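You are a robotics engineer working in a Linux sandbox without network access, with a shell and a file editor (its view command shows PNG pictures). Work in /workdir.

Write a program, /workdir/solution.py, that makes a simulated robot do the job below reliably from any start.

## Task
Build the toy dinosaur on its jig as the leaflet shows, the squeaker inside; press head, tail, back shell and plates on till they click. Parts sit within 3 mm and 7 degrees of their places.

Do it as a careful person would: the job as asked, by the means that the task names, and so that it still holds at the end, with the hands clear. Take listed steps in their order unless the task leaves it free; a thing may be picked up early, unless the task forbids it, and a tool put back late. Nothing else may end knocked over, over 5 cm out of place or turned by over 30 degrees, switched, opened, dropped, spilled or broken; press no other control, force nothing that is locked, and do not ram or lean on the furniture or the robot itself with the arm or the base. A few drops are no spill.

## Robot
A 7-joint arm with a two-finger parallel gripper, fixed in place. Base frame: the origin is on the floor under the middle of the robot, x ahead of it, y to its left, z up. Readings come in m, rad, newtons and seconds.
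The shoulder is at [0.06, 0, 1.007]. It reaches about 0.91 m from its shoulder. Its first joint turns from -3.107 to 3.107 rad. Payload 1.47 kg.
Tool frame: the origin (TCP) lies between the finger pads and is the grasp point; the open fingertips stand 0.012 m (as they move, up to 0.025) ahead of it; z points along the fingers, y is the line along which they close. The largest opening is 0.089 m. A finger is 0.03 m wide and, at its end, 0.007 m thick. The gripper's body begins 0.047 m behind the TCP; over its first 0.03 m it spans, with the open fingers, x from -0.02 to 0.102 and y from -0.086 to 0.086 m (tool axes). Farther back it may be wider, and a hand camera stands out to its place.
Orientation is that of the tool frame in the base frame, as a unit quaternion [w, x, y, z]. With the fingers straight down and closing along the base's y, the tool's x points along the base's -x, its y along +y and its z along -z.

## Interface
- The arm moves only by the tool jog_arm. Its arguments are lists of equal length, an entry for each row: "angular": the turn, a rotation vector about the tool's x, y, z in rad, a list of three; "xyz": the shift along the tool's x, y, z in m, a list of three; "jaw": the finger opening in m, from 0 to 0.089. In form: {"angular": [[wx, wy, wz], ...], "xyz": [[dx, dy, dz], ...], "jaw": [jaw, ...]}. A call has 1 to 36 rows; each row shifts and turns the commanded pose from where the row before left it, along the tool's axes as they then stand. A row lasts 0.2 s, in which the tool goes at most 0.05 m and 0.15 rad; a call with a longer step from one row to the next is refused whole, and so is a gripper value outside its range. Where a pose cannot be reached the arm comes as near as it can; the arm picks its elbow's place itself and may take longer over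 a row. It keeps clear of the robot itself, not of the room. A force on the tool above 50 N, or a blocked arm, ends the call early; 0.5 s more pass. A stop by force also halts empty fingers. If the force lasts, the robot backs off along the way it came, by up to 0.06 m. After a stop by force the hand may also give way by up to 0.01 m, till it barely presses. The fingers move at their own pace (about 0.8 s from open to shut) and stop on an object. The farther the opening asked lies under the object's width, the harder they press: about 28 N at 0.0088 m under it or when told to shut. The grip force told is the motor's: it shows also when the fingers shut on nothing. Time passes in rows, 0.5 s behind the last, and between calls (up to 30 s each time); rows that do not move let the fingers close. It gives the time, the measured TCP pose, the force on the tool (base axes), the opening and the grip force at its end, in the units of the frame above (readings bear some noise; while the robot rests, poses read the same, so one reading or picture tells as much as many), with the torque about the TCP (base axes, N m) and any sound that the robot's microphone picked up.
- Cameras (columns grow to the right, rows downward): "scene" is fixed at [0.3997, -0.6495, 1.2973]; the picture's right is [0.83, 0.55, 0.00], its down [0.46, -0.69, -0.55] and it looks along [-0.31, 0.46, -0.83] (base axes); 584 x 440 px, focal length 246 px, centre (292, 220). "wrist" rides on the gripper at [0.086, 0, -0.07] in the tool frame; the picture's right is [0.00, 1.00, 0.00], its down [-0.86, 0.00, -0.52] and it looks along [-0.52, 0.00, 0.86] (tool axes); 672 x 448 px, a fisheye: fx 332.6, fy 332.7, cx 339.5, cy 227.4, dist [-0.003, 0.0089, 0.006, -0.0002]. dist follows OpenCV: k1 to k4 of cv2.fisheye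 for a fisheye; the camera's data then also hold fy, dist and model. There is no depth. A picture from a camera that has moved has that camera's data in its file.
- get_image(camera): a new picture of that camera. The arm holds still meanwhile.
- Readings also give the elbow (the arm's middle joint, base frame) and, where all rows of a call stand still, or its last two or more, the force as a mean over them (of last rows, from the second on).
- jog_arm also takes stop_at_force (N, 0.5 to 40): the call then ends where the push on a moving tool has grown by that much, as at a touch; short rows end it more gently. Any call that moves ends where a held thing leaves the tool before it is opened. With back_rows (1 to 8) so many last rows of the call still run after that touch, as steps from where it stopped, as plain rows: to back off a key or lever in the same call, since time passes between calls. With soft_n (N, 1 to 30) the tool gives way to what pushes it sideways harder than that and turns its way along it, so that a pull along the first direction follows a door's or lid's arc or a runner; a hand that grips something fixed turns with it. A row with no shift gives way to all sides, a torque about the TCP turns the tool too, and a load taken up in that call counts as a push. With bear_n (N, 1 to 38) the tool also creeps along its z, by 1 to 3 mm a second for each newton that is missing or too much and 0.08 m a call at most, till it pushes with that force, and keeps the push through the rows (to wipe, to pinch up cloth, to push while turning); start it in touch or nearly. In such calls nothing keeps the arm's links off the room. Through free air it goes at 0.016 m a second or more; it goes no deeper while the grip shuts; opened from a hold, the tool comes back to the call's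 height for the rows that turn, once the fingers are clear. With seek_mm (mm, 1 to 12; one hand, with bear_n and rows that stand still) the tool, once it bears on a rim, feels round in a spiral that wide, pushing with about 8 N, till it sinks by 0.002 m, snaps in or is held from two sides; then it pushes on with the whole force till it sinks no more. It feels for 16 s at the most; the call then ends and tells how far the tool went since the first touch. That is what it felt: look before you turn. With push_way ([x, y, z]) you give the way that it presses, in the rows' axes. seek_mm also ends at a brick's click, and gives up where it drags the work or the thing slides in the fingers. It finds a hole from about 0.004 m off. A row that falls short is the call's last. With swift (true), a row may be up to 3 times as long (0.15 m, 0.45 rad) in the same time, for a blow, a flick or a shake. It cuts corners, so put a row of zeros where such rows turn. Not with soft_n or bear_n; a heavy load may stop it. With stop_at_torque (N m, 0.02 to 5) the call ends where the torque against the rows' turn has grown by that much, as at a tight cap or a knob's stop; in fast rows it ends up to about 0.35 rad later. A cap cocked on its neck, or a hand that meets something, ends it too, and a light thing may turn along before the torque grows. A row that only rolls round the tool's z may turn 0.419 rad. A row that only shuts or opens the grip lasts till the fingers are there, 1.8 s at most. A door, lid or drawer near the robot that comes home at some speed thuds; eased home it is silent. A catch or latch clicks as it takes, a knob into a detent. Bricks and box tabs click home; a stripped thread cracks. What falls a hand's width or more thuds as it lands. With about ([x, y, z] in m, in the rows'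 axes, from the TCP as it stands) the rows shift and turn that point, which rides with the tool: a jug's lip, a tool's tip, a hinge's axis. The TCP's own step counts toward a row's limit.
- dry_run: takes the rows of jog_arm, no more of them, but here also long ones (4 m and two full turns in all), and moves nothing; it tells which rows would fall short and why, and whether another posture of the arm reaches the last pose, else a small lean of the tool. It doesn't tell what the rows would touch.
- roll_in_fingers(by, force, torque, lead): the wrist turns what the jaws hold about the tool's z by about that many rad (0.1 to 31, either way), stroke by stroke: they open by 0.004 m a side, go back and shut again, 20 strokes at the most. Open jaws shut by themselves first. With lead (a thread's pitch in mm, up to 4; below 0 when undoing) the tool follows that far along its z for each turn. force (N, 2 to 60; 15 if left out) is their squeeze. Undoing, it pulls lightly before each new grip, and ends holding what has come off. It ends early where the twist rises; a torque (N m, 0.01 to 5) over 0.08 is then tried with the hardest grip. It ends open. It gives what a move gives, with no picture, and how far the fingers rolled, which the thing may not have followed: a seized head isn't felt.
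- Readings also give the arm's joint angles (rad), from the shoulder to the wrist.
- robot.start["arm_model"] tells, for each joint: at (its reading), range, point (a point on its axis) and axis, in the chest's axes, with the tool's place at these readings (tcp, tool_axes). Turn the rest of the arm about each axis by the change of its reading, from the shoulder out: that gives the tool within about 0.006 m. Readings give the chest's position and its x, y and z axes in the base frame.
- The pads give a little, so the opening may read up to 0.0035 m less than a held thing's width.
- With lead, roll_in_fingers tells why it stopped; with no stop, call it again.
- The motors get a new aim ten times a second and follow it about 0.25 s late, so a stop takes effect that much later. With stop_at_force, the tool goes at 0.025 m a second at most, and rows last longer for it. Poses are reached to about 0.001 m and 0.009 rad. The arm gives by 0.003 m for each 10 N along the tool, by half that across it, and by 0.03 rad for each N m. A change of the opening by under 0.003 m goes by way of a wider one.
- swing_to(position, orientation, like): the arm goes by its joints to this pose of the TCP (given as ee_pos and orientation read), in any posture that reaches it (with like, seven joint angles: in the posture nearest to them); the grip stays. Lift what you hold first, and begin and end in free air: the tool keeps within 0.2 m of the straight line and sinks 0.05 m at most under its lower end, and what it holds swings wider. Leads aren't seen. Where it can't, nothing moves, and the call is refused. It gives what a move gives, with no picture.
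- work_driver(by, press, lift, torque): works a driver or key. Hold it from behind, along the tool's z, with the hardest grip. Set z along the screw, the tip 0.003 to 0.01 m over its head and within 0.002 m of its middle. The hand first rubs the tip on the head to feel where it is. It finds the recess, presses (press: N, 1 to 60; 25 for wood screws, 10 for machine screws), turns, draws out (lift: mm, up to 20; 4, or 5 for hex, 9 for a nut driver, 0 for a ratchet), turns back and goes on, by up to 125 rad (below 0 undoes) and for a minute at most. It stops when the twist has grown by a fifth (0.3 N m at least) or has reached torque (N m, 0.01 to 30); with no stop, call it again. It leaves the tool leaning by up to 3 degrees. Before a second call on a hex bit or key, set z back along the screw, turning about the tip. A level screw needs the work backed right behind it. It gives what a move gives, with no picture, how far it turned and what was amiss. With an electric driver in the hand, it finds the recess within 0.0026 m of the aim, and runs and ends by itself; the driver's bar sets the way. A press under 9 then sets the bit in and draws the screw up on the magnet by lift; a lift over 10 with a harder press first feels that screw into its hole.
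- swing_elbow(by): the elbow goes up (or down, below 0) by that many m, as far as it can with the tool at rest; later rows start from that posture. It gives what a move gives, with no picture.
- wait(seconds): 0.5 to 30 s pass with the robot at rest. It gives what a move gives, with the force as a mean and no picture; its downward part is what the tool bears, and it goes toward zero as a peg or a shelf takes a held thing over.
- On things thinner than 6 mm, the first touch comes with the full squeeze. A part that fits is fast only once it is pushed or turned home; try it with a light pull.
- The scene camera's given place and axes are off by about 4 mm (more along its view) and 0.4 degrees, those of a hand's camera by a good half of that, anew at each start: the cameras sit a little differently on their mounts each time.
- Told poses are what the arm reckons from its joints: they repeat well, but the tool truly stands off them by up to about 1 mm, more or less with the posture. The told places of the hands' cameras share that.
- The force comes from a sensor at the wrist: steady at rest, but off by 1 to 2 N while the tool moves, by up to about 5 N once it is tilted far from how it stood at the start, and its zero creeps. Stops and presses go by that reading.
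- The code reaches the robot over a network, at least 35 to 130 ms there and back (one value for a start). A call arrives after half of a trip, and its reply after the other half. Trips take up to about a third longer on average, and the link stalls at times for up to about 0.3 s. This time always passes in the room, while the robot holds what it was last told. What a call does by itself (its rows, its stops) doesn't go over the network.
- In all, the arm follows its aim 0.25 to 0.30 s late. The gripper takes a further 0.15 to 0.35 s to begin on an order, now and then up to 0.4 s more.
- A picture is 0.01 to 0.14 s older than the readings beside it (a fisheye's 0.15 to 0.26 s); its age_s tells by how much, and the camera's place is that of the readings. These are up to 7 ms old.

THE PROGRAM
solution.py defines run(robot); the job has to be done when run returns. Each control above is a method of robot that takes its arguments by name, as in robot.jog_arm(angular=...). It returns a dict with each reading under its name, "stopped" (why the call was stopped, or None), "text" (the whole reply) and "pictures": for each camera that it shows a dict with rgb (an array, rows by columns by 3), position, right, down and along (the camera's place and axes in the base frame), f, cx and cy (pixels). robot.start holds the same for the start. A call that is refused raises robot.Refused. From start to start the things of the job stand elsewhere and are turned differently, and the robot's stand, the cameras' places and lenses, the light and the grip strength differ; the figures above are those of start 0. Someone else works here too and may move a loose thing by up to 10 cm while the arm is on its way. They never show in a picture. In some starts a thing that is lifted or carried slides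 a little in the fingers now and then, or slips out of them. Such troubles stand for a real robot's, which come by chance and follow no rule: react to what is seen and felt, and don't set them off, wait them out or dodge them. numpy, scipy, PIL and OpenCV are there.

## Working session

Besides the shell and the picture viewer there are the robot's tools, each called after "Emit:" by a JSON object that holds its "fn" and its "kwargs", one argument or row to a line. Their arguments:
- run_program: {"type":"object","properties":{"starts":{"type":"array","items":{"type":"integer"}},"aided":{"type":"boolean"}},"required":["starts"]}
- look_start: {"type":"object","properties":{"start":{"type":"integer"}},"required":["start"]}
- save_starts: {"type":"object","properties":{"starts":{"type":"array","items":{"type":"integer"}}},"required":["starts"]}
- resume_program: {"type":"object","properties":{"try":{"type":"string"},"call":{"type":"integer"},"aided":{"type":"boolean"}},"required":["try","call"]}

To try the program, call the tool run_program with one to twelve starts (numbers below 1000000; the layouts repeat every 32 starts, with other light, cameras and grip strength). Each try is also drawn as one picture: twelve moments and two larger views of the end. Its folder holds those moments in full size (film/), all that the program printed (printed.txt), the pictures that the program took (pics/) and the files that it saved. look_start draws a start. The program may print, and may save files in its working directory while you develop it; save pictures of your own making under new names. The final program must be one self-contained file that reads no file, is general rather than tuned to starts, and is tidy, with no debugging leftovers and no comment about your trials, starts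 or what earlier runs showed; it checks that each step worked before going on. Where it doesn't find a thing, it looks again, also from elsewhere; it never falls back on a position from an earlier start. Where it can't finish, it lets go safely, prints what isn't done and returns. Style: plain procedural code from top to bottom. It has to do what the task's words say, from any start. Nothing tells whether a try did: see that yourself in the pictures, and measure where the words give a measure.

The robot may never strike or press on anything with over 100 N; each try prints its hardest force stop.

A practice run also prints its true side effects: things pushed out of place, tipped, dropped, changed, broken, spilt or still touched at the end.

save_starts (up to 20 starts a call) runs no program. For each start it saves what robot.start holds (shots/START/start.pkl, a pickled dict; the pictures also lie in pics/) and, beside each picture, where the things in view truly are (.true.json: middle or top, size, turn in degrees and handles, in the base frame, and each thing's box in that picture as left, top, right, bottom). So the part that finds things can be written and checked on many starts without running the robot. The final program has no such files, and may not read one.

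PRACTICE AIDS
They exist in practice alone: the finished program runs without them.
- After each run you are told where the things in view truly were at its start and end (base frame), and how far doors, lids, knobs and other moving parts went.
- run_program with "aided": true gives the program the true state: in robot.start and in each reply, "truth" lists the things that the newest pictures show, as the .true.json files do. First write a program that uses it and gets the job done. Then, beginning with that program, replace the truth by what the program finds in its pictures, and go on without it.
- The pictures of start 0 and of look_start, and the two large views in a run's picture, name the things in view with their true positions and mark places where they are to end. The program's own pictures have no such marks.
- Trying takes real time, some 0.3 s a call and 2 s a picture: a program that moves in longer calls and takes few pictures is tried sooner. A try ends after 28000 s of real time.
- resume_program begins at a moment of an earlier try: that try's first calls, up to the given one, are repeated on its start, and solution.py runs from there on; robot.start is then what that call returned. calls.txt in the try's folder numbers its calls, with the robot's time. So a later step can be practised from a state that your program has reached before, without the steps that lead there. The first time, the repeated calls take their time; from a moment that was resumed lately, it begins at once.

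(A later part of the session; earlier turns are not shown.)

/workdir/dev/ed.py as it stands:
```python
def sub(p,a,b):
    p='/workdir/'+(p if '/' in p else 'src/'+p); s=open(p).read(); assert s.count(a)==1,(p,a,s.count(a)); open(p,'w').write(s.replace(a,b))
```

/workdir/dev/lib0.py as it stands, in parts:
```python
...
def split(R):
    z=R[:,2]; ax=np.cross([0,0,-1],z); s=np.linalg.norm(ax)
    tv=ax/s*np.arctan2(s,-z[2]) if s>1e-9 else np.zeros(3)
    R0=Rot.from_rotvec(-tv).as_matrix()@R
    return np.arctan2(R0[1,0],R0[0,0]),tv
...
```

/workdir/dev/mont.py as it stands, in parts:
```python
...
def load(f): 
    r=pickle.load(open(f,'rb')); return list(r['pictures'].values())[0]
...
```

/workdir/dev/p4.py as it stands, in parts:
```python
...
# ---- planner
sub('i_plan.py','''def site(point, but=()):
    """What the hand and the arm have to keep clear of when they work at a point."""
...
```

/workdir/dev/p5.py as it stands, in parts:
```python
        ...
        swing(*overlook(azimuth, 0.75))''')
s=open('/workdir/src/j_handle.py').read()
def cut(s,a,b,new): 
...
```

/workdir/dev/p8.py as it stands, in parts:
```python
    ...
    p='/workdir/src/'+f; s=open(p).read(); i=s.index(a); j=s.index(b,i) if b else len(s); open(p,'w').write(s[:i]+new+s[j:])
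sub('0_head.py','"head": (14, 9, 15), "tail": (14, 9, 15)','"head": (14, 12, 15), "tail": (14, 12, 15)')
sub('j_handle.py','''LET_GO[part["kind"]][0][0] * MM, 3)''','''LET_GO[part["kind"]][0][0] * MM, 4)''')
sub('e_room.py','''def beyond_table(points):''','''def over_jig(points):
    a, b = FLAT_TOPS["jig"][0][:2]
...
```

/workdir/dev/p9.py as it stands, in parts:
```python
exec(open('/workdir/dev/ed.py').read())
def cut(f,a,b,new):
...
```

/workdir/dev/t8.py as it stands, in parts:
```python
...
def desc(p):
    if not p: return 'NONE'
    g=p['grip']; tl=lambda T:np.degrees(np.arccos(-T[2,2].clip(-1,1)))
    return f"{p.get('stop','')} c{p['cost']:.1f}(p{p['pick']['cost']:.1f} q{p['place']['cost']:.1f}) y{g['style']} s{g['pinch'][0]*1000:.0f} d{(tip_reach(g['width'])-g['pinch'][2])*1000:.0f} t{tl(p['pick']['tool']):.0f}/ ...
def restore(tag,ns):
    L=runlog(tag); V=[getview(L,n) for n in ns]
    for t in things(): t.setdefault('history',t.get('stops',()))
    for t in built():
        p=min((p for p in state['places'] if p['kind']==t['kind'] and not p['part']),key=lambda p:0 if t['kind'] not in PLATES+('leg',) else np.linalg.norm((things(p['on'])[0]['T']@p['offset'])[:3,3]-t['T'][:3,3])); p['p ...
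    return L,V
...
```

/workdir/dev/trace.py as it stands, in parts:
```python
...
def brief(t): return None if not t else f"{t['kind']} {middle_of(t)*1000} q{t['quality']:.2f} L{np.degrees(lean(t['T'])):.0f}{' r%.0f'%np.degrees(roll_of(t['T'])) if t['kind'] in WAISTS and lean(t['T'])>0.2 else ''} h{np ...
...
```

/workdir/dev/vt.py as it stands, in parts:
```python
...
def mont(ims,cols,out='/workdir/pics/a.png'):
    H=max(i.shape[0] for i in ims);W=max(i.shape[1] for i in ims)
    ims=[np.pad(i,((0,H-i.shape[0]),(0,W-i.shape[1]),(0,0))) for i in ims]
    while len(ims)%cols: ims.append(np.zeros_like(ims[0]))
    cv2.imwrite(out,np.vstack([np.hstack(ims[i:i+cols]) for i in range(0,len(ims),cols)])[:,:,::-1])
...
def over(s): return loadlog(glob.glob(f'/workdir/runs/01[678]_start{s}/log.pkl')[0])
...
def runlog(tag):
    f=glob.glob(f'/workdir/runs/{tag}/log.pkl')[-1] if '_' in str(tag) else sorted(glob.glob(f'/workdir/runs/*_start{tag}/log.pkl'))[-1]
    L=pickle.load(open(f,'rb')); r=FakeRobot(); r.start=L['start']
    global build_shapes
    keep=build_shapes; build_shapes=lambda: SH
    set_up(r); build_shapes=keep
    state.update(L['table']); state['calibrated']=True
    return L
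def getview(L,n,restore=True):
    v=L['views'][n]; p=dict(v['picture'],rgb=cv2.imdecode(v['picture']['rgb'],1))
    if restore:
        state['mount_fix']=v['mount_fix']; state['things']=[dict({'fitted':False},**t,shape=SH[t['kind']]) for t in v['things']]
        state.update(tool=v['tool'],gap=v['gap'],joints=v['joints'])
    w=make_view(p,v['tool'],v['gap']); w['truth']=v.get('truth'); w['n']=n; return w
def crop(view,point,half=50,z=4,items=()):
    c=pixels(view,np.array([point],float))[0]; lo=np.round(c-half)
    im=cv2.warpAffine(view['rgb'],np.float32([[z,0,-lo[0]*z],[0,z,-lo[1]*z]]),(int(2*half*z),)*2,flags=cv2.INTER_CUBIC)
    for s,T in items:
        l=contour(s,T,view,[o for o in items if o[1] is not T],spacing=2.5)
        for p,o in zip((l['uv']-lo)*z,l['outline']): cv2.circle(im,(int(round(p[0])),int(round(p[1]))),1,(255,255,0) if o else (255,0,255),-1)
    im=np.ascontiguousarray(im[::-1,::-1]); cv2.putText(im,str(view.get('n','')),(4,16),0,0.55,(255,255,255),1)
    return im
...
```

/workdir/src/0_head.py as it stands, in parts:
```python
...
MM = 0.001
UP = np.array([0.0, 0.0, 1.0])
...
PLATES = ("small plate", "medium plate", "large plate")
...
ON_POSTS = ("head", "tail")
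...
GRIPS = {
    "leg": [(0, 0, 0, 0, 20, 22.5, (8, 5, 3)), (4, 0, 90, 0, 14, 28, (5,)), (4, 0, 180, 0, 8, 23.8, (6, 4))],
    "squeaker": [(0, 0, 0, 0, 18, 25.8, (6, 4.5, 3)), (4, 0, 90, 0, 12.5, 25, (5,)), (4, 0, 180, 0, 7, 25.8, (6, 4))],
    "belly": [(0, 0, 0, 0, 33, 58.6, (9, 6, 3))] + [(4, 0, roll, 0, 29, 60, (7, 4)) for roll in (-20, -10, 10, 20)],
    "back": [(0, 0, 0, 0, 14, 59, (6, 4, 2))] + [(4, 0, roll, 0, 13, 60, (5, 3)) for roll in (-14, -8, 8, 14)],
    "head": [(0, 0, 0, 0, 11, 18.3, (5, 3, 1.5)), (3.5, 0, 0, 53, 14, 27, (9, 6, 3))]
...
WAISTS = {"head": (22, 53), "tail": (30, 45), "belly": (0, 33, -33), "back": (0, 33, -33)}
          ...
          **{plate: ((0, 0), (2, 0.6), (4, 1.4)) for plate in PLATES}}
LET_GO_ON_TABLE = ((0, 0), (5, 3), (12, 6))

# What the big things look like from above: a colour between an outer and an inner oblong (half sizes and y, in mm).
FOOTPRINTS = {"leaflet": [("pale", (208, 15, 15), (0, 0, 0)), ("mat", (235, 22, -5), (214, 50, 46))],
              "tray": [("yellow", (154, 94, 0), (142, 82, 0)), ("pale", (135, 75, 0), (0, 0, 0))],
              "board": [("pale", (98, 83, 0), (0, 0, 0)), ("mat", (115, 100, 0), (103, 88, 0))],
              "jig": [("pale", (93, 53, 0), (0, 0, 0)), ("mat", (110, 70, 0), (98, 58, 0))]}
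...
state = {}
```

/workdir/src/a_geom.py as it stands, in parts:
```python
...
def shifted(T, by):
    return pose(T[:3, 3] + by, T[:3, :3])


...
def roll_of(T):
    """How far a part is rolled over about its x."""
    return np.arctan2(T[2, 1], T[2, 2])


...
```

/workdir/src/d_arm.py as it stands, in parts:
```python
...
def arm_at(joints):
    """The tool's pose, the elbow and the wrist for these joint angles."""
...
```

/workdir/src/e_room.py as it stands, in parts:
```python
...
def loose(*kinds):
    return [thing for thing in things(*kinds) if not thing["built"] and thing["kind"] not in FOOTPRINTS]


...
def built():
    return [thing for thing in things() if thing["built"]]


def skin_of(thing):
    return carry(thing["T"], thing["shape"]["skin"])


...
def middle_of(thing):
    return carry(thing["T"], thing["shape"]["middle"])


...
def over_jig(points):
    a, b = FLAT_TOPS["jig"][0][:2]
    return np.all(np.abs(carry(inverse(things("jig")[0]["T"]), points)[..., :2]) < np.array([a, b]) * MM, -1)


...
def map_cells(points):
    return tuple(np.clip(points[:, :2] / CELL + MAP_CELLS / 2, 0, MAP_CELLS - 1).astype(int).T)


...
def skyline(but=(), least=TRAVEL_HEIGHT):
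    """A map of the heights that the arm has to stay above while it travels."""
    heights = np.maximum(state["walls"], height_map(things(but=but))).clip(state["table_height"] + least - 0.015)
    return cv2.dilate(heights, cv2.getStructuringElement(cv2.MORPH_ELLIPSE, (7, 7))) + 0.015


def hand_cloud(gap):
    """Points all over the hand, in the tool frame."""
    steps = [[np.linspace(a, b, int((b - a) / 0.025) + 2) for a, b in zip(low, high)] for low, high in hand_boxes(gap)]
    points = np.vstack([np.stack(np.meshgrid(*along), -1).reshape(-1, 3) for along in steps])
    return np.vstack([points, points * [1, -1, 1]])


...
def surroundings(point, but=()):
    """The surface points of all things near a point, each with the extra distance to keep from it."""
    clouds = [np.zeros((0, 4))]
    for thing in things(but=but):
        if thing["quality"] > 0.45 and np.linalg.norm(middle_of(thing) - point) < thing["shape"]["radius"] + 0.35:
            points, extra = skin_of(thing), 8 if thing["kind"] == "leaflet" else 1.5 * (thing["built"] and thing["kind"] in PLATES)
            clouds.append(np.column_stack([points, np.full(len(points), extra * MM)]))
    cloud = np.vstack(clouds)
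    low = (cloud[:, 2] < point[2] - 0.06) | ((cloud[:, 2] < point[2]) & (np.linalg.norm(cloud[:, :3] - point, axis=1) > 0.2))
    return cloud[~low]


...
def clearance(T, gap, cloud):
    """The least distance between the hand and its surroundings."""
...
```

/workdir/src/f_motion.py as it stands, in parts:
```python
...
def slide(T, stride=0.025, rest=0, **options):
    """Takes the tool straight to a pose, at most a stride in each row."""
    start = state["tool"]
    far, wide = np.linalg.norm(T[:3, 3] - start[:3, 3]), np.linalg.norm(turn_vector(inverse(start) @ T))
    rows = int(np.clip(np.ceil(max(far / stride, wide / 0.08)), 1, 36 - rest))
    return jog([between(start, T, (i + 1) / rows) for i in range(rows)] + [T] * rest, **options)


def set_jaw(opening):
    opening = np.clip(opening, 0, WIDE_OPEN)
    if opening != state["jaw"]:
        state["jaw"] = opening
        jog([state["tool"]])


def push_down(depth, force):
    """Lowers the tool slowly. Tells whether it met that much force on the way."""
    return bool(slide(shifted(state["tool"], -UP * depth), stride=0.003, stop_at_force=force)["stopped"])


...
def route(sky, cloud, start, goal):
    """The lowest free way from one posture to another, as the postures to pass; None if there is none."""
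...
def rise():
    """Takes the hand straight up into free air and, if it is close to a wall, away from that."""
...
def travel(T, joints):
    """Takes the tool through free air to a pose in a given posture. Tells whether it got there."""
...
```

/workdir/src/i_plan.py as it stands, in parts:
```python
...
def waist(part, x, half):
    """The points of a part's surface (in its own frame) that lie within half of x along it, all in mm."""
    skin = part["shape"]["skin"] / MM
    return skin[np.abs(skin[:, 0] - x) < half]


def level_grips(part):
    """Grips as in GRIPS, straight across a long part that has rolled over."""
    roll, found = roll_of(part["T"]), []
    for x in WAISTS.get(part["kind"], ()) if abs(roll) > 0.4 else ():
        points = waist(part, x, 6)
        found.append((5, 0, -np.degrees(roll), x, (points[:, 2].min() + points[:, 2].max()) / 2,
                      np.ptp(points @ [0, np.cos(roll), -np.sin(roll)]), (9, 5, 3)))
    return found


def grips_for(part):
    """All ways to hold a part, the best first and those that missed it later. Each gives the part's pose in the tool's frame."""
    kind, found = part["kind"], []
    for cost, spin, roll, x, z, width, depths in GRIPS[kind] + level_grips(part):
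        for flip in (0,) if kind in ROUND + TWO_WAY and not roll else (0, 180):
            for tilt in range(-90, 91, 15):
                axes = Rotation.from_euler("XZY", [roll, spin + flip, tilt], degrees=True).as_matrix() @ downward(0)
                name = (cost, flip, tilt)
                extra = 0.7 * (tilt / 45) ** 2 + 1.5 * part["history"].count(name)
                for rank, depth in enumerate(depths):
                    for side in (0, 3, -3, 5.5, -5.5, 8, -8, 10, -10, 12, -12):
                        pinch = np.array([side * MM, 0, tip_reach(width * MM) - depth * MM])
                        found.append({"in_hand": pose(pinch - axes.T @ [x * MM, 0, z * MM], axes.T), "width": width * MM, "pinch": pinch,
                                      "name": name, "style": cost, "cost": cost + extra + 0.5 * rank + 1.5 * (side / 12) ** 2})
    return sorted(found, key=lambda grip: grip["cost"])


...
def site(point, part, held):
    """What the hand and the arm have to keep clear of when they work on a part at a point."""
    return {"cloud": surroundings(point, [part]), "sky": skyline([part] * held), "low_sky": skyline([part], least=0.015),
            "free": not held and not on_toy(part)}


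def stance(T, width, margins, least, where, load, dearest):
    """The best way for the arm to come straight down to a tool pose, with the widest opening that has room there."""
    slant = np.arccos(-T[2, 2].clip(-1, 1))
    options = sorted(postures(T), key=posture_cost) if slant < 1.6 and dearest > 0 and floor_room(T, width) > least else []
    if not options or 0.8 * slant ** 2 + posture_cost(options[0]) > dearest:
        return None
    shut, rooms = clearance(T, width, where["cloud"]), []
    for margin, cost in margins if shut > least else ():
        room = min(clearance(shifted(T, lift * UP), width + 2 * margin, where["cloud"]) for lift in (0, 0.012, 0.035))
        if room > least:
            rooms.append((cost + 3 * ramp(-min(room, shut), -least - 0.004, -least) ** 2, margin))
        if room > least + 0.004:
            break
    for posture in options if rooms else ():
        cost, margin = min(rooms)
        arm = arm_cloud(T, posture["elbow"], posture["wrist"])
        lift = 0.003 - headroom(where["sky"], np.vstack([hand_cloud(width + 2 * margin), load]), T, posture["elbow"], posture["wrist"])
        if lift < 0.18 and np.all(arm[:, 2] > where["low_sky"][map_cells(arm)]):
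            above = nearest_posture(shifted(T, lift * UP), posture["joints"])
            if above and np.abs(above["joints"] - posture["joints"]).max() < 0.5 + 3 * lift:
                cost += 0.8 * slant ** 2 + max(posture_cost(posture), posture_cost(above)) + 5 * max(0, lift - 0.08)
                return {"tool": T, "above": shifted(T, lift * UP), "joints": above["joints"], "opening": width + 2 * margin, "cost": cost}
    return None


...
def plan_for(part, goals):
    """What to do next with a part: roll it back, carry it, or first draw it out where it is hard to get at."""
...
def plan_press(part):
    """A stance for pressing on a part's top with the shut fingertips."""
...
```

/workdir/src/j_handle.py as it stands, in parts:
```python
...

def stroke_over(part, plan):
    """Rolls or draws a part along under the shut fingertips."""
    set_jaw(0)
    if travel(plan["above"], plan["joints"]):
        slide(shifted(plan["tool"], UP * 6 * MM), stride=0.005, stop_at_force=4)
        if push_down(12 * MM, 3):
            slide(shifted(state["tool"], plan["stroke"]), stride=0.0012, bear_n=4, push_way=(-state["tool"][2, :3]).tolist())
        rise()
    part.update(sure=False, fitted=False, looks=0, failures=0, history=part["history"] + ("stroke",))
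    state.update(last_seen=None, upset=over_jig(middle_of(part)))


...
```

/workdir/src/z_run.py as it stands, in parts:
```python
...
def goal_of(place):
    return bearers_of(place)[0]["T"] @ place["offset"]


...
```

```bash
cd /workdir && ls runs/035_start354/film; awk '{t=$1+0} t>=1195 && t<=1335' runs/035_start354/trace.txt | cut -c1-200; python3 - <<'E'
import pickle
L=pickle.load(open('/workdir/runs/035_start354/log.pkl','rb'))
for n in range(148,166):
    v=L['views'][n]
    print(n,[(x['name'].split()[1] if x['name'].split()[0] not in('large',) else 'large',x['centre'],x['tilt']) for x in v['truth'] if 'back shell' in x['name'] or 'large' in x['name']])
E
```

```text
00_0s.png
01_40s.png
02_107s.png
03_154s.png
04_227s.png
05_317s.png
06_524s.png
07_745s.png
08_967s.png
09_1129s.png
10_1321s.png
11_1504s.png
1196s c739 v149 pick_up True gap 10.0/10.0
1206s c742 v149 HEARD thud
1208s c744 v149 FORCED DROP large plate [474.8 -63.5 928.3] 33/41 gap 0.0
1210s c746 v149 give_up LOST large plate
1227s c759 v153 inspect large [460.9 -43.3 755. ] r0.16 -> large plate [ 485.6 -158.8  744.9] q0.79 L90 h-60 views 2 truth [ 0.6  0.2 -0.1] L90
1236s c765 v155 inspect large [ 485.6 -158.8  744.9] r0.07 -> large plate [ 485.5 -158.3  744.9] q0.81 L90 h-59 views 2 truth [ 0.5  0.7 -0.1] L90
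1246s c771 v157 sits back home [0.3 0.3 0.7] -0.2 cs0.85
1246s c771 v157 sits small plate home [0.5 0.  0.5] -0.6 cs0.93
1246s c771 v157 sits medium plate home [-0.2 -0.2  0.7] 0.0 cs0.90
1246s c771 v157 plan_step large plate STAGE-lying c29.7(p7.6 q1.8) y6 s-12 d3 t45/45 m7
1262s c777 v158 come_down FAILED at 64.3
1264s c779 v158 pick_up False gap 0.0/43.0
1275s c787 v160 inspect large [ 485.2 -158.2  745. ] r0.07 -> large plate [ 485.  -158.2  744.9] q0.81 L90 h-60 views 2 truth [-0.   0.8 -0.1] L90
1275s c787 v160 plan_step large plate STAGE-lying c31.1(p7.6 q1.8) y6 s-12 d3 t45/45 m7
1275s c787 v160 plan_drag [ -0.  -13.8   0. ] tilt 46 c4.1
1302s c796 v160 stroke_over  3N:0.4 moved 13 F[-0.2, 1.3, 4.0]
1311s c801 v161 HEARD pop
1312s c803 v162 inspect large [ 485.  -158.2  744.9] r0.07 -> large plate [ 486.  -167.1  744.9] q0.80 L90 h-59 views 2 truth [ 1.   0.9 -0.1] L90
1312s c803 v162 plan_step large plate STAGE-lying c27.0(p5.8 q1.4) y6 s12 d3 t30/30 m7
1329s c810 v163 come_down FAILED at 48.1
1332s c812 v163 pick_up False gap 17.5/43.0
148 [('back', [0.46, -0.044, 0.824], 0), ('large', [0.518, -0.305, 0.769], 0)]
149 [('back', [0.46, -0.044, 0.824], 0), ('large', [0.485, -0.159, 0.745], 90)]
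150 [('back', [0.46, -0.044, 0.824], 0), ('large', [0.485, -0.159, 0.745], 90)]
151 [('back', [0.46, -0.044, 0.824], 0), ('large', [0.485, -0.159, 0.745], 90)]
152 [('back', [0.46, -0.044, 0.824], 0), ('large', [0.485, -0.159, 0.745], 90)]
153 [('back', [0.46, -0.044, 0.824], 0), ('large', [0.485, -0.159, 0.745], 90)]
154 [('back', [0.46, -0.044, 0.824], 0), ('large', [0.485, -0.159, 0.745], 90)]
155 [('back', [0.46, -0.044, 0.824], 0), ('large', [0.485, -0.159, 0.745], 90)]
156 [('back', [0.46, -0.044, 0.824], 0), ('large', [0.485, -0.159, 0.745], 90)]
157 [('back', [0.46, -0.044, 0.824], 0), ('large', [0.485, -0.159, 0.745], 90)]
158 [('back', [0.46, -0.044, 0.824], 0), ('large', [0.485, -0.159, 0.745], 90)]
159 [('back', [0.46, -0.044, 0.824], 0), ('large', [0.485, -0.159, 0.745], 90)]
160 [('back', [0.393, -0.174, 0.792], 0), ('large', [0.485, -0.168, 0.745], 90)]
161 [('back', [0.387, -0.167, 0.794], 7), ('large', [0.485, -0.168, 0.745], 90)]
162 [('back', [0.396, -0.175, 0.792], 0), ('large', [0.485, -0.168, 0.745], 90)]
163 [('back', [0.394, -0.175, 0.792], 0), ('large', [0.485, -0.168, 0.745], 90)]
164 [('back', [0.394, -0.171, 0.793], 3), ('large', [0.485, -0.168, 0.745], 90)]
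165 [('back', [0.396, -0.174, 0.792], 0), ('large', [0.485, -0.168, 0.745], 90)]
```

```bash
cd /workdir && grep -nE "^ *(77[0-9]|78[0-9]|79[0-9]|80[0-3])\b" runs/035_start354/calls.txt | cut -c1-170; python3 - <<'E'
exec(open('/workdir/dev/t8.py').read().split("if __name__")[0])
L,V=restore('035_start354',[157,158,159,160,161])
for v in L['views'][157:162]: print(v['tool'][:3,3],np.round(v['tool'][:3,2],2),np.round(v['joints'],2),v['gap'])
ims=[np.ascontiguousarray(v['rgb'][::-1,::-1]) for v in V[:4]]
im=cv2.imread('/workdir/runs/035_start354/film/10_1321s.png')[:,:,::-1]
print(im.shape)
mont([cv2.resize(i,None,fx=0.75,fy=0.75) for i in ims],2)
E
```

```text
770:770 1245.9 s wait
771:771 1246.0 s get_image
772:772 1252.3 s jog_arm
773:773 1257.7 s swing_to
774:774 1258.8 s wait
775:775 1258.9 s get_image
776:776 1259.9 s jog_arm
777:777 1262.3 s jog_arm
778:778 1263.5 s jog_arm
779:779 1264.4 s jog_arm
780:780 1265.8 s jog_arm
781:781 1266.8 s swing_to
782:782 1270.5 s swing_to
783:783 1271.6 s wait
784:784 1271.7 s get_image
785:785 1273.7 s swing_to
786:786 1274.8 s wait
787:787 1274.9 s get_image
788:788 1284.6 s jog_arm
789:789 1285.6 s jog_arm
790:790 1286.6 s swing_to
791:791 1289.5 s swing_to
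792:792 1292.4 s swing_to
793:793 1296.8 s jog_arm
794:794 1298.0 s jog_arm
795:795 1301.0 s jog_arm
796:796 1302.2 s jog_arm
797:797 1304.1 s jog_arm
798:798 1308.1 s swing_to
799:799 1309.2 s wait
800:800 1309.2 s get_image
801:801 1311.3 s swing_to
802:802 1312.4 s wait
803:803 1312.5 s get_image
[ 0.4876 -0.1639  0.8668] [-0.23  0.67 -0.7 ] [-0.62  0.57  0.03  1.62  0.42  1.62 -2.63] 0.0564
[ 0.5024 -0.1641  0.8467] [-0. -0. -1.] [-0.29  0.18 -0.07  2.2   0.02  0.77 -0.01] 0.0883
[ 0.4566 -0.1636  0.8441] [ 0.32 -0.11 -0.94] [-0.27 -0.08 -0.12  2.68  0.04  0.2   0.92] 0.0883
[ 0.5019 -0.1646  0.8465] [ 0.  0. -1.] [-0.35  0.18 -0.    2.2   0.01  0.76 -0.01] 0.0888
[ 0.4557 -0.1638  0.8442] [ 0.32 -0.12 -0.94] [-0.34 -0.08 -0.05  2.68  0.04  0.19  0.92] 0.0888
(400, 640, 3)
```

View /workdir/pics/a.png

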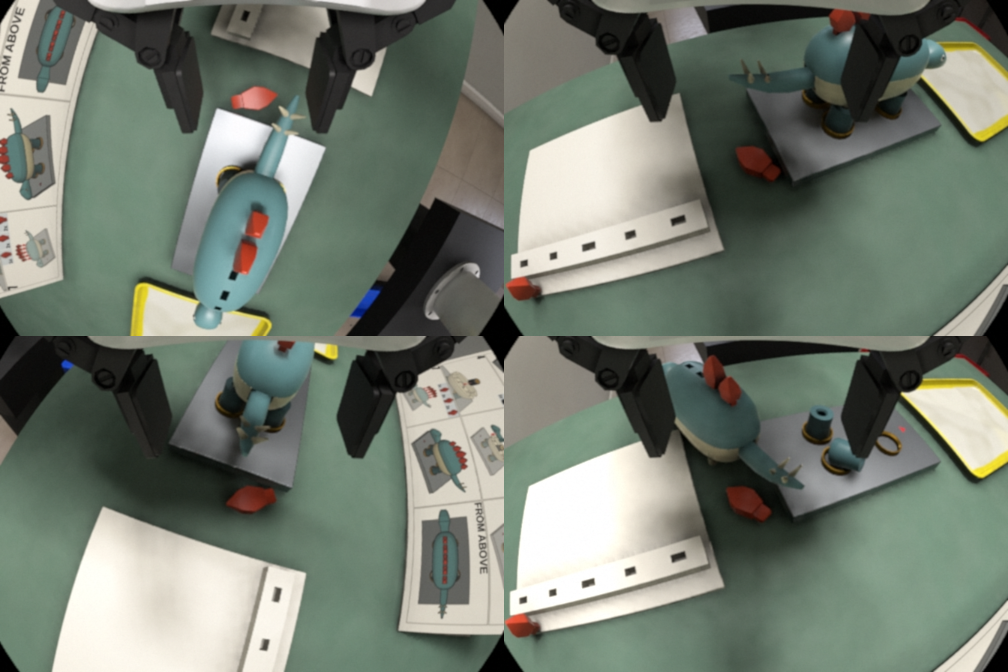

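```bash
cd /workdir && grep -n "inspect belly" runs/035_start364/trace.txt | tail -8 | cut -c1-190; python3 - <<'E'
exec(open('/workdir/dev/t8.py').read().split("if __name__")[0])
L,V=restore('035_start364',[53,54,56,57,58])
b=loose('belly')[0]; ims=[crop(v,middle_of(b),95,2,[(b['shape'],b['T'])]) for v in V[2:4]]+[crop(V[4],middle_of(b),95,2)]
L,V=restore('035_start382',[159,160,161,162])
b=min(loose('medium plate'),key=lambda t:np.linalg.norm(middle_of(t)-[.392,-.129,.77])); ims+=[crop(v,middle_of(b),95,2,[(b['shape'],b['T'])]) for v in V[:3]]
mont(ims,3)
E
```

```text
43:335s c217 v47 inspect belly [ 459.3 -147.   754.9] r0.16 -> None views 3
45:384s c235 v53 inspect belly [302.1 141.3 769.8] r0.07 -> belly [299.  142.9 765.2] q0.75 L74 r74 h110 views 2 truth [-0.  -2.1 -0.8] L74
53:459s c261 v58 inspect belly [299.  143.  765.2] r0.07 -> belly [301.6 142.6 765.1] q0.73 L74 r74 h111 views 2 truth [-0.4 -1.4 -0.9] L74
56:511s c279 v61 inspect belly [301.7 142.7 765.3] r0.07 -> belly [307.6 137.7 765.3] q0.73 L74 r74 h122 views 2 truth [-0.4 -1.3 -0.7] L74
59:562s c297 v64 inspect belly [307.4 137.7 765.2] r0.07 -> belly [310.6 139.9 765.1] q0.76 L74 r74 h123 views 2 truth [-0.4 -1.1 -0.9] L74
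62:618s c316 v67 inspect belly [310.7 139.9 765.2] r0.07 -> belly [312.  144.3 764.9] q0.72 L74 r74 h113 views 2 truth [-0.  -1.7 -1.1] L74
66:673s c334 v70 inspect belly [312.1 144.6 765.4] r0.07 -> belly [314.2 144.4 765.2] q0.74 L74 r74 h113 views 2 truth [-0.8 -1.6 -0.8] L74
69:726s c352 v73 inspect belly [314.4 144.4 765.2] r0.07 -> belly [315.9 148.1 765.3] q0.70 L74 r74 h105 views 2 truth [-0.1 -1.9 -0.7] L74
```

View /workdir/pics/a.png

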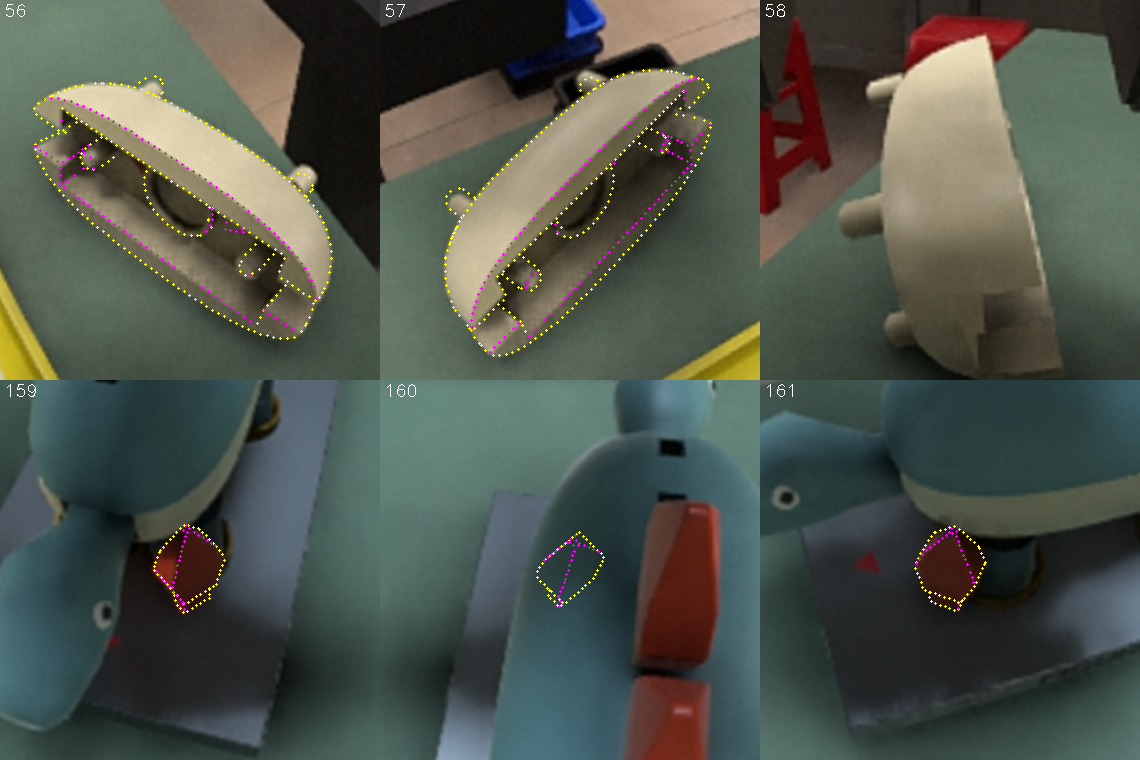

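```bash
cd /workdir && python3 - <<'E'
exec(open('/workdir/dev/ed.py').read())
sub('i_plan.py','''        if lift < 0.18 and np.all(arm[:, 2] > where["low_sky"][map_cells(arm)]):
''','''        way_down = (clearance(shifted(T, high * UP), width + 2 * margin, where["cloud"]) for high in np.arange(0.055, lift, 0.02))
        if lift < 0.18 and np.all(arm[:, 2] > where["low_sky"][map_cells(arm)]) and all(room > least for room in way_down):
''')
sub('i_plan.py','''    """Grips as in GRIPS, straight across a long part that has rolled over."""
    roll, found = roll_of(part["T"]), []
    for x in WAISTS.get(part["kind"], ()) if abs(roll) > 0.4 else ():
        points = waist(part, x, 6)
        found.append((5, 0, -np.degrees(roll), x, (points[:, 2].min() + points[:, 2].max()) / 2,
                      np.ptp(points @ [0, np.cos(roll), -np.sin(roll)]), (9, 5, 3)))
    return found
''','''    """Grips as in GRIPS across a long part that has rolled over: level, or a little aslant where it is narrower that way."""
    rolls, found = roll_of(part["T"]) + np.linspace(-0.4, 0.4, 17), []
    for x in WAISTS.get(part["kind"], ()) if abs(rolls[8]) > 0.4 else ():
        points = waist(part, x, 6)
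        widths = np.ptp(points[:, 1:] @ [np.cos(rolls), -np.sin(rolls)], axis=0)
        for k in (8, widths.argmin()) if widths.min() < widths[8] - 3 else (8,):
            found.append((5 + max(0, widths[k] - widths.min() - 3), 0, -np.degrees(rolls[k]), x,
                          (points[:, 2].min() + points[:, 2].max()) / 2, widths[k], (9, 5, 3)))
    return found
''')
sub('i_plan.py','name = (cost, flip, tilt)','name = (round(cost), x, flip, tilt)')
s=open('/workdir/src/j_handle.py').read()
a=s.index('def stroke_over')
s=s[:a]+'''def approach(plan, height):
    """Brings the shut fingertips to a height over the place that they are to touch. Tells whether nothing was in the way."""
    set_jaw(0)
    return (travel(plan["above"], plan["joints"])
            and not slide(shifted(plan["tool"], UP * height), stride=0.005, stop_at_force=4)["stopped"])


def stroke_over(part, plan):
    """Rolls or draws a part along under the shut fingertips."""
    if approach(plan, 6 * MM) and push_down(12 * MM, 3):
        slide(shifted(state["tool"], plan["stroke"]), stride=0.0012, bear_n=4, push_way=(-state["tool"][2, :3]).tolist())
    rise()
    part.update(sure=False, fitted=False, looks=0, failures=0, history=part["history"] + ("stroke",))
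    state.update(last_seen=None, upset=over_jig(middle_of(part)))


def press(part):
    """Presses a part home with the shut fingertips, harder each time, till it clicks."""
    plan, before = plan_press(part), state["clicks"]
    forces = (3, 6, 9, 12, 16) if part["kind"] in ON_POSTS + ("back", "large plate") else (3, 6)
    for force in forces if plan and approach(plan, 12 * MM) else ():
        if not push_down(state["tool"][2, 3] - plan["tool"][2, 3] + 9 * MM, force) or state["clicks"] != before:
            break
    rise()
'''
open('/workdir/src/j_handle.py','w').write(s)
E
grep -h " press " runs/03[0-5]*/trace.txt | awk '{for(i=5;i<=NF;i++) if($i~/^3N:/){split($i,a,":"); print $5, int(a[2]/2)*2}}' | sort | uniq -c | tr '\n' ';'
cat > /tmp/t.py <<'E'
exec(open('/workdir/dev/t8.py').read().split("if __name__")[0])
def go(tag,n,kind,near=None):
    L,V=restore(tag,[n]); c=loose(kind)
    part=min(c,key=lambda t:np.linalg.norm((middle_of(t)-(state['tool'][:3,3] if near is None else near))[:2]))
    empty=[p for p in state['places'] if not p['part']]
    goals=[goal_of(p) for p in empty if p is empty[0] or p['kind']==empty[0]['kind']=='leg']
    t0=time.time(); p=plan_for(part,goals)
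    print(tag,brief(part),'|',('stroke',p['stroke'],np.degrees(np.arccos(-p['tool'][2,2]))) if p and 'stroke' in p else desc(p), p and 'grip' in p and p['grip']['width'],round(time.time()-t0,1),flush=True)
    return part,p
if __name__=='__main__':
    go('035_start354',157,'large plate'); go('035_start364',55,'belly'); go('035_start364',58,'belly'); go('035_start382',162,'medium plate',np.array([.39,-.13,.77]))
E
cp /tmp/t.py dev/t17.py; OMP_NUM_THREADS=1 python3 dev/t17.py
```

```text
      1 back 12;      1 head 10;      5 head 4;     27 head 6;      1 head 8;      1 large 10;      3 large 12;      1 large 14;      6 medium 10;      3 medium 12;      1 medium 14;      1 medium 20;      7 small 10;      1 small 12;      2 small 6;      1 small 8;     16 tail 10;     16 tail 12;035_start354 large plate [ 485.5 -158.3  744.9] q0.81 L90 h-59 | ('stroke', array([-0.    , -0.0138,  0.    ]), np.float64(45.83662361046584)) False 4.9
035_start364 belly [299.  142.9 765.2] q0.75 L74 h110 | tipped c14.6(p0.8 q1.7) y5 s6 d3 t45/69 m7 0.03899378715641878 55.1
035_start364 belly [301.6 142.6 765.1] q0.73 L74 h111 | tipped c15.5(p0.8 q0.8) y5 s8 d5 t45/56 m7 0.030767729974397327 51.1
035_start382 medium plate [ 392.3 -129.4  772.2] q0.70 L7 h-132 | NONE None 33.6
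```

```bash
cd /workdir && cat > /tmp/t.py <<'E'
exec(open('/workdir/dev/t17.py').read().split("\nif __name__")[0])
part,p=go('035_start354',159,'large plate')
T=p['tool']; print(T, p['above'][2,3]-T[2,3], p['joints'], state['joints'])
w=site(middle_of(part),part,False)
for e in (0,1):
  print([round(clearance(shifted(T,UP*h+e*p['stroke']),0,w['cloud'])*1000,1) for h in np.arange(0,0.16,0.01)])
for t in built(): print(t['kind'],middle_of(t),skin_of(t)[:,2].max())
sky,cloud=skyline(),hand_cloud(0)
st=route(sky,cloud,state['joints'],p['joints']); print(st)
for j in st: print(arm_at(j)[0][:3,3])
V=getview(runlog('035_start354'),160); print(V['tool'],state['joints'])
E
OMP_NUM_THREADS=1 python3 /tmp/t.py; grep -n "STOPPED" runs/035_start354/trace.txt | tail -5
```

```text
035_start354 large plate [ 485.2 -158.2  745. ] q0.81 L91 h-60 | ('stroke', array([-0.    , -0.0138,  0.    ]), np.float64(45.83662361046585)) False 5.6
[[-0.6967  0.     -0.7174  0.4899]
 [ 0.      1.      0.     -0.1664]
 [ 0.7174  0.     -0.6967  0.7763]
 [ 0.      0.      0.      1.    ]] 0.09208810332463113 [-0.2613  0.7426  0.      1.3216 -0.1943  1.855   2.9022] [-0.272 -0.079 -0.12   2.676  0.037  0.195  0.923]
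[np.float64(8.8), np.float64(17.6), np.float64(11.3), np.float64(5.3), np.float64(-0.6), np.float64(-0.3), np.float64(1.8), np.float64(6.7), np.float64(13.5), np.float64(98.8), np.float64(108.8), np.float64(118.8), np.float64(128.8), np.float64(138.8), np.float64(148.8), np.float64(158.8)]
[np.float64(8.8), np.float64(18.8), np.float64(17.6), np.float64(11.3), np.float64(6.5), np.float64(5.1), np.float64(9.7), np.float64(16.0), np.float64(20.6), np.float64(98.8), np.float64(108.8), np.float64(118.8), np.float64(128.8), np.float64(138.8), np.float64(148.8), np.float64(158.8)]
leg [ 0.4764 -0.0099  0.7654] 0.7794207120754224
leg [ 0.4414 -0.078   0.7655] 0.7795789805902802
leg [ 0.4447 -0.0106  0.7653] 0.7793252105325025
leg [ 0.4793 -0.0797  0.766 ] 0.7800109916915184
belly [ 0.4611 -0.044   0.7894] 0.8085035562882565
squeaker [ 0.46   -0.0449  0.8054] 0.8178154875582113
head [0.4606 0.029  0.8074] 0.8220188217692238
tail [ 0.4611 -0.1195  0.806 ] 0.8228510896508042
back [ 0.4608 -0.0435  0.8233] 0.8444464070321267
small plate [ 0.4607 -0.0873  0.8459] 0.8603824070813983
medium plate [ 0.461  -0.0668  0.8528] 0.8708126944838307
NoneTraceback (most recent call last):
  File "/tmp/t.py", line 10, in <module>
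    for j in st: print(arm_at(j)[0][:3,3])
             ^^
TypeError: 'NoneType' object is not iterable
```

```bash
cd /workdir && python3 - <<'E'
exec(open('/workdir/dev/ed.py').read())
sub('i_plan.py','''for high in np.arange(0.055, lift, 0.02))''','''for high in np.arange(0.045, lift, 0.012))''')
sub('i_plan.py','''all(room > least for room in way_down)''','''all(room > 2 * MM for room in way_down)''')
sub('e_room.py','''            points, extra = skin_of(thing), 8 if thing["kind"] == "leaflet" else 1.5 * (thing["built"] and thing["kind"] in PLATES)
''','''            points, extra = skin_of(thing), KEEP_OFF.get(thing["kind"], 0) * (thing["built"] or thing["kind"] in FOOTPRINTS)
''')
sub('0_head.py','''LET_GO_ON_TABLE = ((0, 0), (5, 3), (12, 6))
''','''LET_GO_ON_TABLE = ((0, 0), (5, 3), (12, 6))
# The hand keeps this much farther (mm) from the leaflet and from built parts that a touch would upset.
KEEP_OFF = {"leaflet": 8, "head": 4, "tail": 4, **dict.fromkeys(PLATES, 1.5)}
''')
E
cat > /tmp/t.py <<'E'
exec(open('/workdir/dev/t17.py').read().split("\nif __name__")[0])
part,p=go('035_start354',159,'large plate')
if p:
  p=p.get('pick',p); T=p['tool']; w=site(middle_of(part),part,False)
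  print(T); print([float(round(clearance(shifted(T,UP*h),p['opening'],w['cloud'])*1000,1)) for h in np.arange(0,0.1,0.01)])
E
OMP_NUM_THREADS=1 python3 /tmp/t.py; python3 dev/an.py 035 358 361 368 372 375 | grep -v "^  (" | grep -v "inspect\|HEARD thud\|give_up LOST\|aim hand" | cut -c1-130 | head -120
```

```text
035_start354 large plate [ 485.2 -158.2  745. ] q0.81 L91 h-60 | ('stroke', array([ 0.0199, -0.0115,  0.    ]), np.float64(0.0)) False 7.2
[[-1.      0.      0.      0.4991]
 [ 0.      1.      0.     -0.1583]
 [ 0.      0.     -1.      0.7737]
 [ 0.      0.      0.      1.    ]]
[1.7, 5.2, 6.7, 6.7, 7.6, 9.7, 9.7, 9.7, 11.4, 99.5]
== 358
353s c238 v49 FORCED DROP squeaker [501.3 -45.9 865.8] 39/41 gap 0.0
362s c247 v51 after_fall squeaker [506.6 -70.1 823. ] q0.70 L1 h-86 UNSURE truth [-1.4 -0.1 1. ] L0 | squeaker [495.8 -14. 771.1] 
438s c265 v57 plan_step squeaker STAGE-upright c3.6(p0.1 q0.0) y0 s0 d6 t0/0 m7
588s c376 v77 plan_step tail c3.2(p0.2 q1.5) y0 s8 d3 t30/30 m7
780s c512 v101 FORCED DROP medium plate [484.3 -48.6 915.8] 61/65 gap 0.0
813s c539 v109 plan_step medium plate STAGE-edge c8.7(p0.2 q0.1) y0 s0 d5 t2/2 m7
863s c565 v113 plan_step medium plate c8.5(p5.5 q0.8) y0 s-10 d3 t62/15 m7
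1062s c697 v135 FORCED DROP small plate [595.8 -159. 902.4] 49/73 gap 0.0
1098s c724 v143 plan_step small plate STAGE-edge c14.9(p1.9 q2.5) y0 s-8 d2 t28/14 m7
1140s c752 v147 plan_step small plate c6.2(p1.1 q2.4) y0 s-10 d2 t32/45 m7
1201s c790 v154 END cpu 252.09585407 MB 350 [('squeaker', 1.25), ('medium plate', 1.25), ('small plate', 1.25)]
== 361
268s c159 v33 FORCED DROP leg [691.2 150.9 846.6] 8/52 gap 0.0
367s c208 v48 overview 
620s c351 v76 FORCED DROP head [348.1 432. 853. ] 24/61 gap 0.0
676s c381 v85 overview 
724s c393 v89 plan_step head c3.8(p1.3 q1.1) y0 s-6 d2 t15/15 m7
893s c499 v106 FORCED DROP back [361.4 517.1 869.3] 16/45 gap 0.0
939s c529 v115 overview 
1167s c671 v143 FORCED DROP large plate [676.8 198.6 853.9] 1/43 gap 0.0
1308s c752 v160 FORCED DROP medium plate [521.8 267.1 912.8] 21/36 gap 0.0
1348s c781 v168 plan_step medium plate c12.7(p10.5 q0.6) y0 s-12 d7 t62/15 m7
1502s c862 v182 END cpu 437.302153395 MB 363 [('leg', 1), ('head', 1), ('back', 1), ('large plate', 1), ('medium plate', 1)]
== 368
418s c261 v55 plan_step head STAGE-upright c5.2(p1.0 q0.1) y0 s0 d3 t15/15 m7
464s c288 v59 plan_step head c3.2(p0.1 q2.8) y0 s6 d5 t0/0 m7
559s c347 v67 FORCED DROP tail [376.9 223.7 842.1] 4/39 gap 0.0
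604s c383 v78 overview 
671s c411 v83 FORCED DROP tail [453. 72.2 855.5] 19/38 gap 0.0
705s c441 v92 overview 
744s c454 v96 plan_step tail STAGE-upright c7.7(p0.2 q0.0) y3.5 s0 d3 t1/0 m7
1224s c712 v144 FORCED DROP medium plate [486.7 -139.8 913.2] 15/31 gap 0.0
1262s c740 v152 plan_step medium plate STAGE-lying c18.9(p0.8 q0.2) y2.5 s3 d2 t0/0 m7
1307s c768 v156 plan_step medium plate STAGE-slot c13.8(p3.9 q1.1) y2.5 s-12 d2 t60/30 m7
1475s c879 v175 END cpu 400.032058429 MB 353 [('head', 0.25), ('tail', 2.25), ('medium plate', 1.5)]
== 372
168s c87 v19 FORCED DROP leg [513.6 -61.7 841.2] 45/46 gap 0.0
178s c96 v21 after_fall leg [531.7 -105.6 765.7] q0.75 L94 h12 UNSURE truth [0.7 0.4 0.7] L93
227s c111 v26 plan_step leg STAGE-upright c10.0(p3.3 q0.3) y0 s-12 d3 t65/30 m5
550s c337 v69 plan_step head c3.3(p0.3 q1.5) y0 s8 d3 t30/30 m7
578s c351 v70 FORCED DROP head [366.9 -50.1 862.6] 18/52 gap 0.0
636s c394 v83 overview 
667s c406 v87 plan_step head c3.4(p0.4 q1.5) y0 s8 d3 t30/30 m7
698s c421 v88 FORCED DROP head [517.1 -137.8 871.9] 42/44 gap 0.0
738s c448 v96 plan_step head STAGE-upright c11.0(p1.2 q0.3) y4 s12 d3 t25/25 m7
896s c535 v108 FORCED DROP tail [528.5 -52.8 868.7] 48/54 gap 0.0
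934s c562 v116 plan_step tail STAGE-asitis c22.2(p0.5 q0.1) y5 s0 d5 t4/4 m7
1015s c598 v120 stroke_over 3N:8.0 moved 22 F[0.6, 1.1, 1.9]
1086s c653 v131 plan_step back c3.5(p1.8 q0.0) y0 s-8 d2 t0/0 m7
1124s c669 v132 FORCED DROP back [586. -21.9 876.7] 38/55 gap 0.0
1176s c696 v140 plan_step back STAGE-asitis c22.1(p0.0 q0.1) y5 s0 d9 t0/0 m7
1242s c725 v144 plan_step back STAGE-tipped c19.0(p4.4 q1.4) y5 s0 d9 t60/68 m7
1362s c787 v153 FORCED DROP back [497.4 -189.1 867.1] 27/38 gap 0.0
1453s c853 v168 plan_step small plate STAGE-lying c20.3(p0.8 q0.2) y2.5 s-12 d2 t0/0 m7
1496s c880 v172 plan_step small plate c12.6(p4.9 q2.9) y2.5 s-12 d2 t60/30 m7
1547s c918 v175 press small plate True 3N:11.8
1562s c931 v179 plan_step medium plate STAGE-slot c15.6(p4.8 q1.9) y2.5 s-12 d2 t60/30 m7
1745s c1060 v201 locate FAILED back
1768s c1078 v205 plan_step small plate STAGE-slot c10.0(p1.5 q1.1) y2.5 s3 d2 t29/30 m7
1840s c1125 v211 FORCED DROP small plate [538.5 -302.2 885.4] 11/37 gap 0.0
1872s c1155 v220 overview 
1891s c1168 v224 plan_step small plate STAGE-slot c11.2(p1.2 q1.2) y2.5 s12 d2 t30/30 m7
1918s c1184 v226 locate FAILED board
1918s c1184 v226 deliver FAILED gap 16.0
1934s c1196 v228 give_up set down
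1951s c1209 v232 plan_step small plate STAGE-lying c19.1(p0.8 q0.4) y2.5 s0 d2 t0/0 m7
1978s c1224 v233 FORCED DROP small plate [317.6 -414.9 828.7] 7/30 gap 0.0
2013s c1251 v241 plan_step small plate STAGE-slot c13.0(p3.1 q1.1) y2.5 s-12 d2 t60/30 m7
2060s c1285 v245 set_in ok short 1.2 F[-0.1, 0.2, -0.5] 3N:5.6 5N:0.2 3N:14.0
2121s c1332 v254 END cpu 650.823908981 MB 401 [('leg', 0.25), ('leg', 1), ('head', 2.25), ('tail', 1.5), ('back', 2.5), ('small pl
== 375
253s c156 v33 STOPPED stopped in row 1: the held thing left the tool; the commanded pose is now the measured one
371s c205 v48 overview 
426s c228 v53 pick_up False gap 0.0/22.5
561s c306 v69 FORCED DROP belly [450.5 133.3 852.6] 20/44 gap 0.0
629s c348 v81 overview 
768s c413 v93 FORCED DROP squeaker [421.7 -85. 864.1] 35/40 gap 0.0
778s c422 v95 after_fall squeaker [438. -130.5 818.5] q0.80 L43 h29 truth [0. -0.5 -0.5] L44
829s c431 v98 plan_step squeaker STAGE-upright c3.9(p0.3 q0.1) y0 s0 d6 t28/15 m7
875s c446 v99 FORCED DROP squeaker [543.9 33.4 839.9] 38/39 gap 0.0
1180s c639 v137 plan_step small plate c9.9(p6.9 q1.5) y0 s-6 d4 t48/45 m7
1222s c657 v138 FORCED DROP small plate [438.7 -129.7 896.7] 72/74 gap 0.0
1233s c666 v140 after_fall small plate [411. -177.2 759.2] q0.66 L75 h39 UNSURE
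1262s c684 v146 plan_step small plate c8.5(p1.2 q3.4) y0 s-8 d4 t14/90 m7
1401s c773 v161 FORCED DROP large plate [436.9 -94.4 927.7] 26/34 gap 0.0
1435s c801 v169 plan_step large plate STAGE-lying c19.0(p0.8 q0.4) y2.5 s0 d2 t0/0 m7
1486s c830 v173 plan_step large plate STAGE-slot c12.4(p3.1 q0.5) y2.5 s-12 d2 t60/30 m7
1707s c981 v199 END cpu 508.046550204 MB 353 [('leg', 2), ('belly', 1), ('squeaker', 2), ('small plate', 1), ('large plate', 1.5)]
```

```bash
cd /workdir && python3 - <<'E'
import glob,re
for f in sorted(glob.glob('/workdir/runs/0[23][0-9]_start*/trace.txt')):
    r=int(f.split('/')[-2][:3])
    if r<24: continue
    L=open(f).read().splitlines(); plan=None; forced=False; ev=[]
    for l in L:
        w=l.split()
        if w[3]=='plan_step': plan=l; forced=False; ev=[]
        if w[3]=='FORCED': forced=True
        if w[3] in('pick_up','aim','STOPPED','HEARD'): ev.append(w[0]+' '+(w[3] if w[3]!='STOPPED' else ' '.join(w[4:13]))+(' '+' '.join(w[5:7]) if w[3]=='pick_up' else ''))
        if 'LOST' in l and not forced: print(f.split('/')[-2],' '.join(plan.split()[4:]),'|',' ; '.join(ev)[:110])
E
grep -h "plan_step tail" runs/0{24,26,29,30,34}_*/trace.txt | awk '{print $(NF-4),$(NF-3),$(NF-2),$(NF-1)}' | sort | uniq -c | sort -rn | head -20
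```

```text
024_start100 small plate c5.4(p1.0 q2.7) y0 s3 d2 t45/45 m7 | 876s pick_up gap 9.9/10.0 ; 880s the held thing left the tool; the commanded pose
024_start104 leg c5.7(p0.9 q2.4) y0 s-8 d3 t48/45 m7 | 115s stopped in row 2: the held thing left the ; 115s pick_up gap 0.0/22.5
024_start114 small plate c1.8(p0.6 q0.4) y0 s6 d4 t1/0 m7 | 1050s pick_up gap 10.1/10.0 ; 1052s HEARD ; 1052s the held thing left the tool; the commanded pose
     22 y0 s-6 d5 t0/0
     12 y0 s6 d5 t0/0
      6 y0 s-6 d3 t15/15
      4 y0 s6 d3 t15/15
      2 y5 s0 d5 t3/3
      2 y5 s0 d5 t2/2
      2 y0 s8 d3 t30/30
      2 y0 s3 d2 t15/15
      1 y4 s8 d2 t31/31
      1 y4 s8 d2 t19/18
      1 y2 s6 d5 t0/0
      1 y0 s8 d2 t15/15
      1 y0 s12 d5 t0/0
      1 y0 s0 d2 t15/15
      1 y0 s-6 d5 t1/0
      1 y0 s-6 d3 t16/15
      1 y0 s-6 d3 t0/0
      1 y0 s-6 d2 t30/30
      1 y0 s-12 d2 t41/30
      1 c579 v114 plan_step tailTraceback (most recent call last):
  File "<stdin>", line 11, in <module>
AttributeError: 'NoneType' object has no attribute 'split'
```

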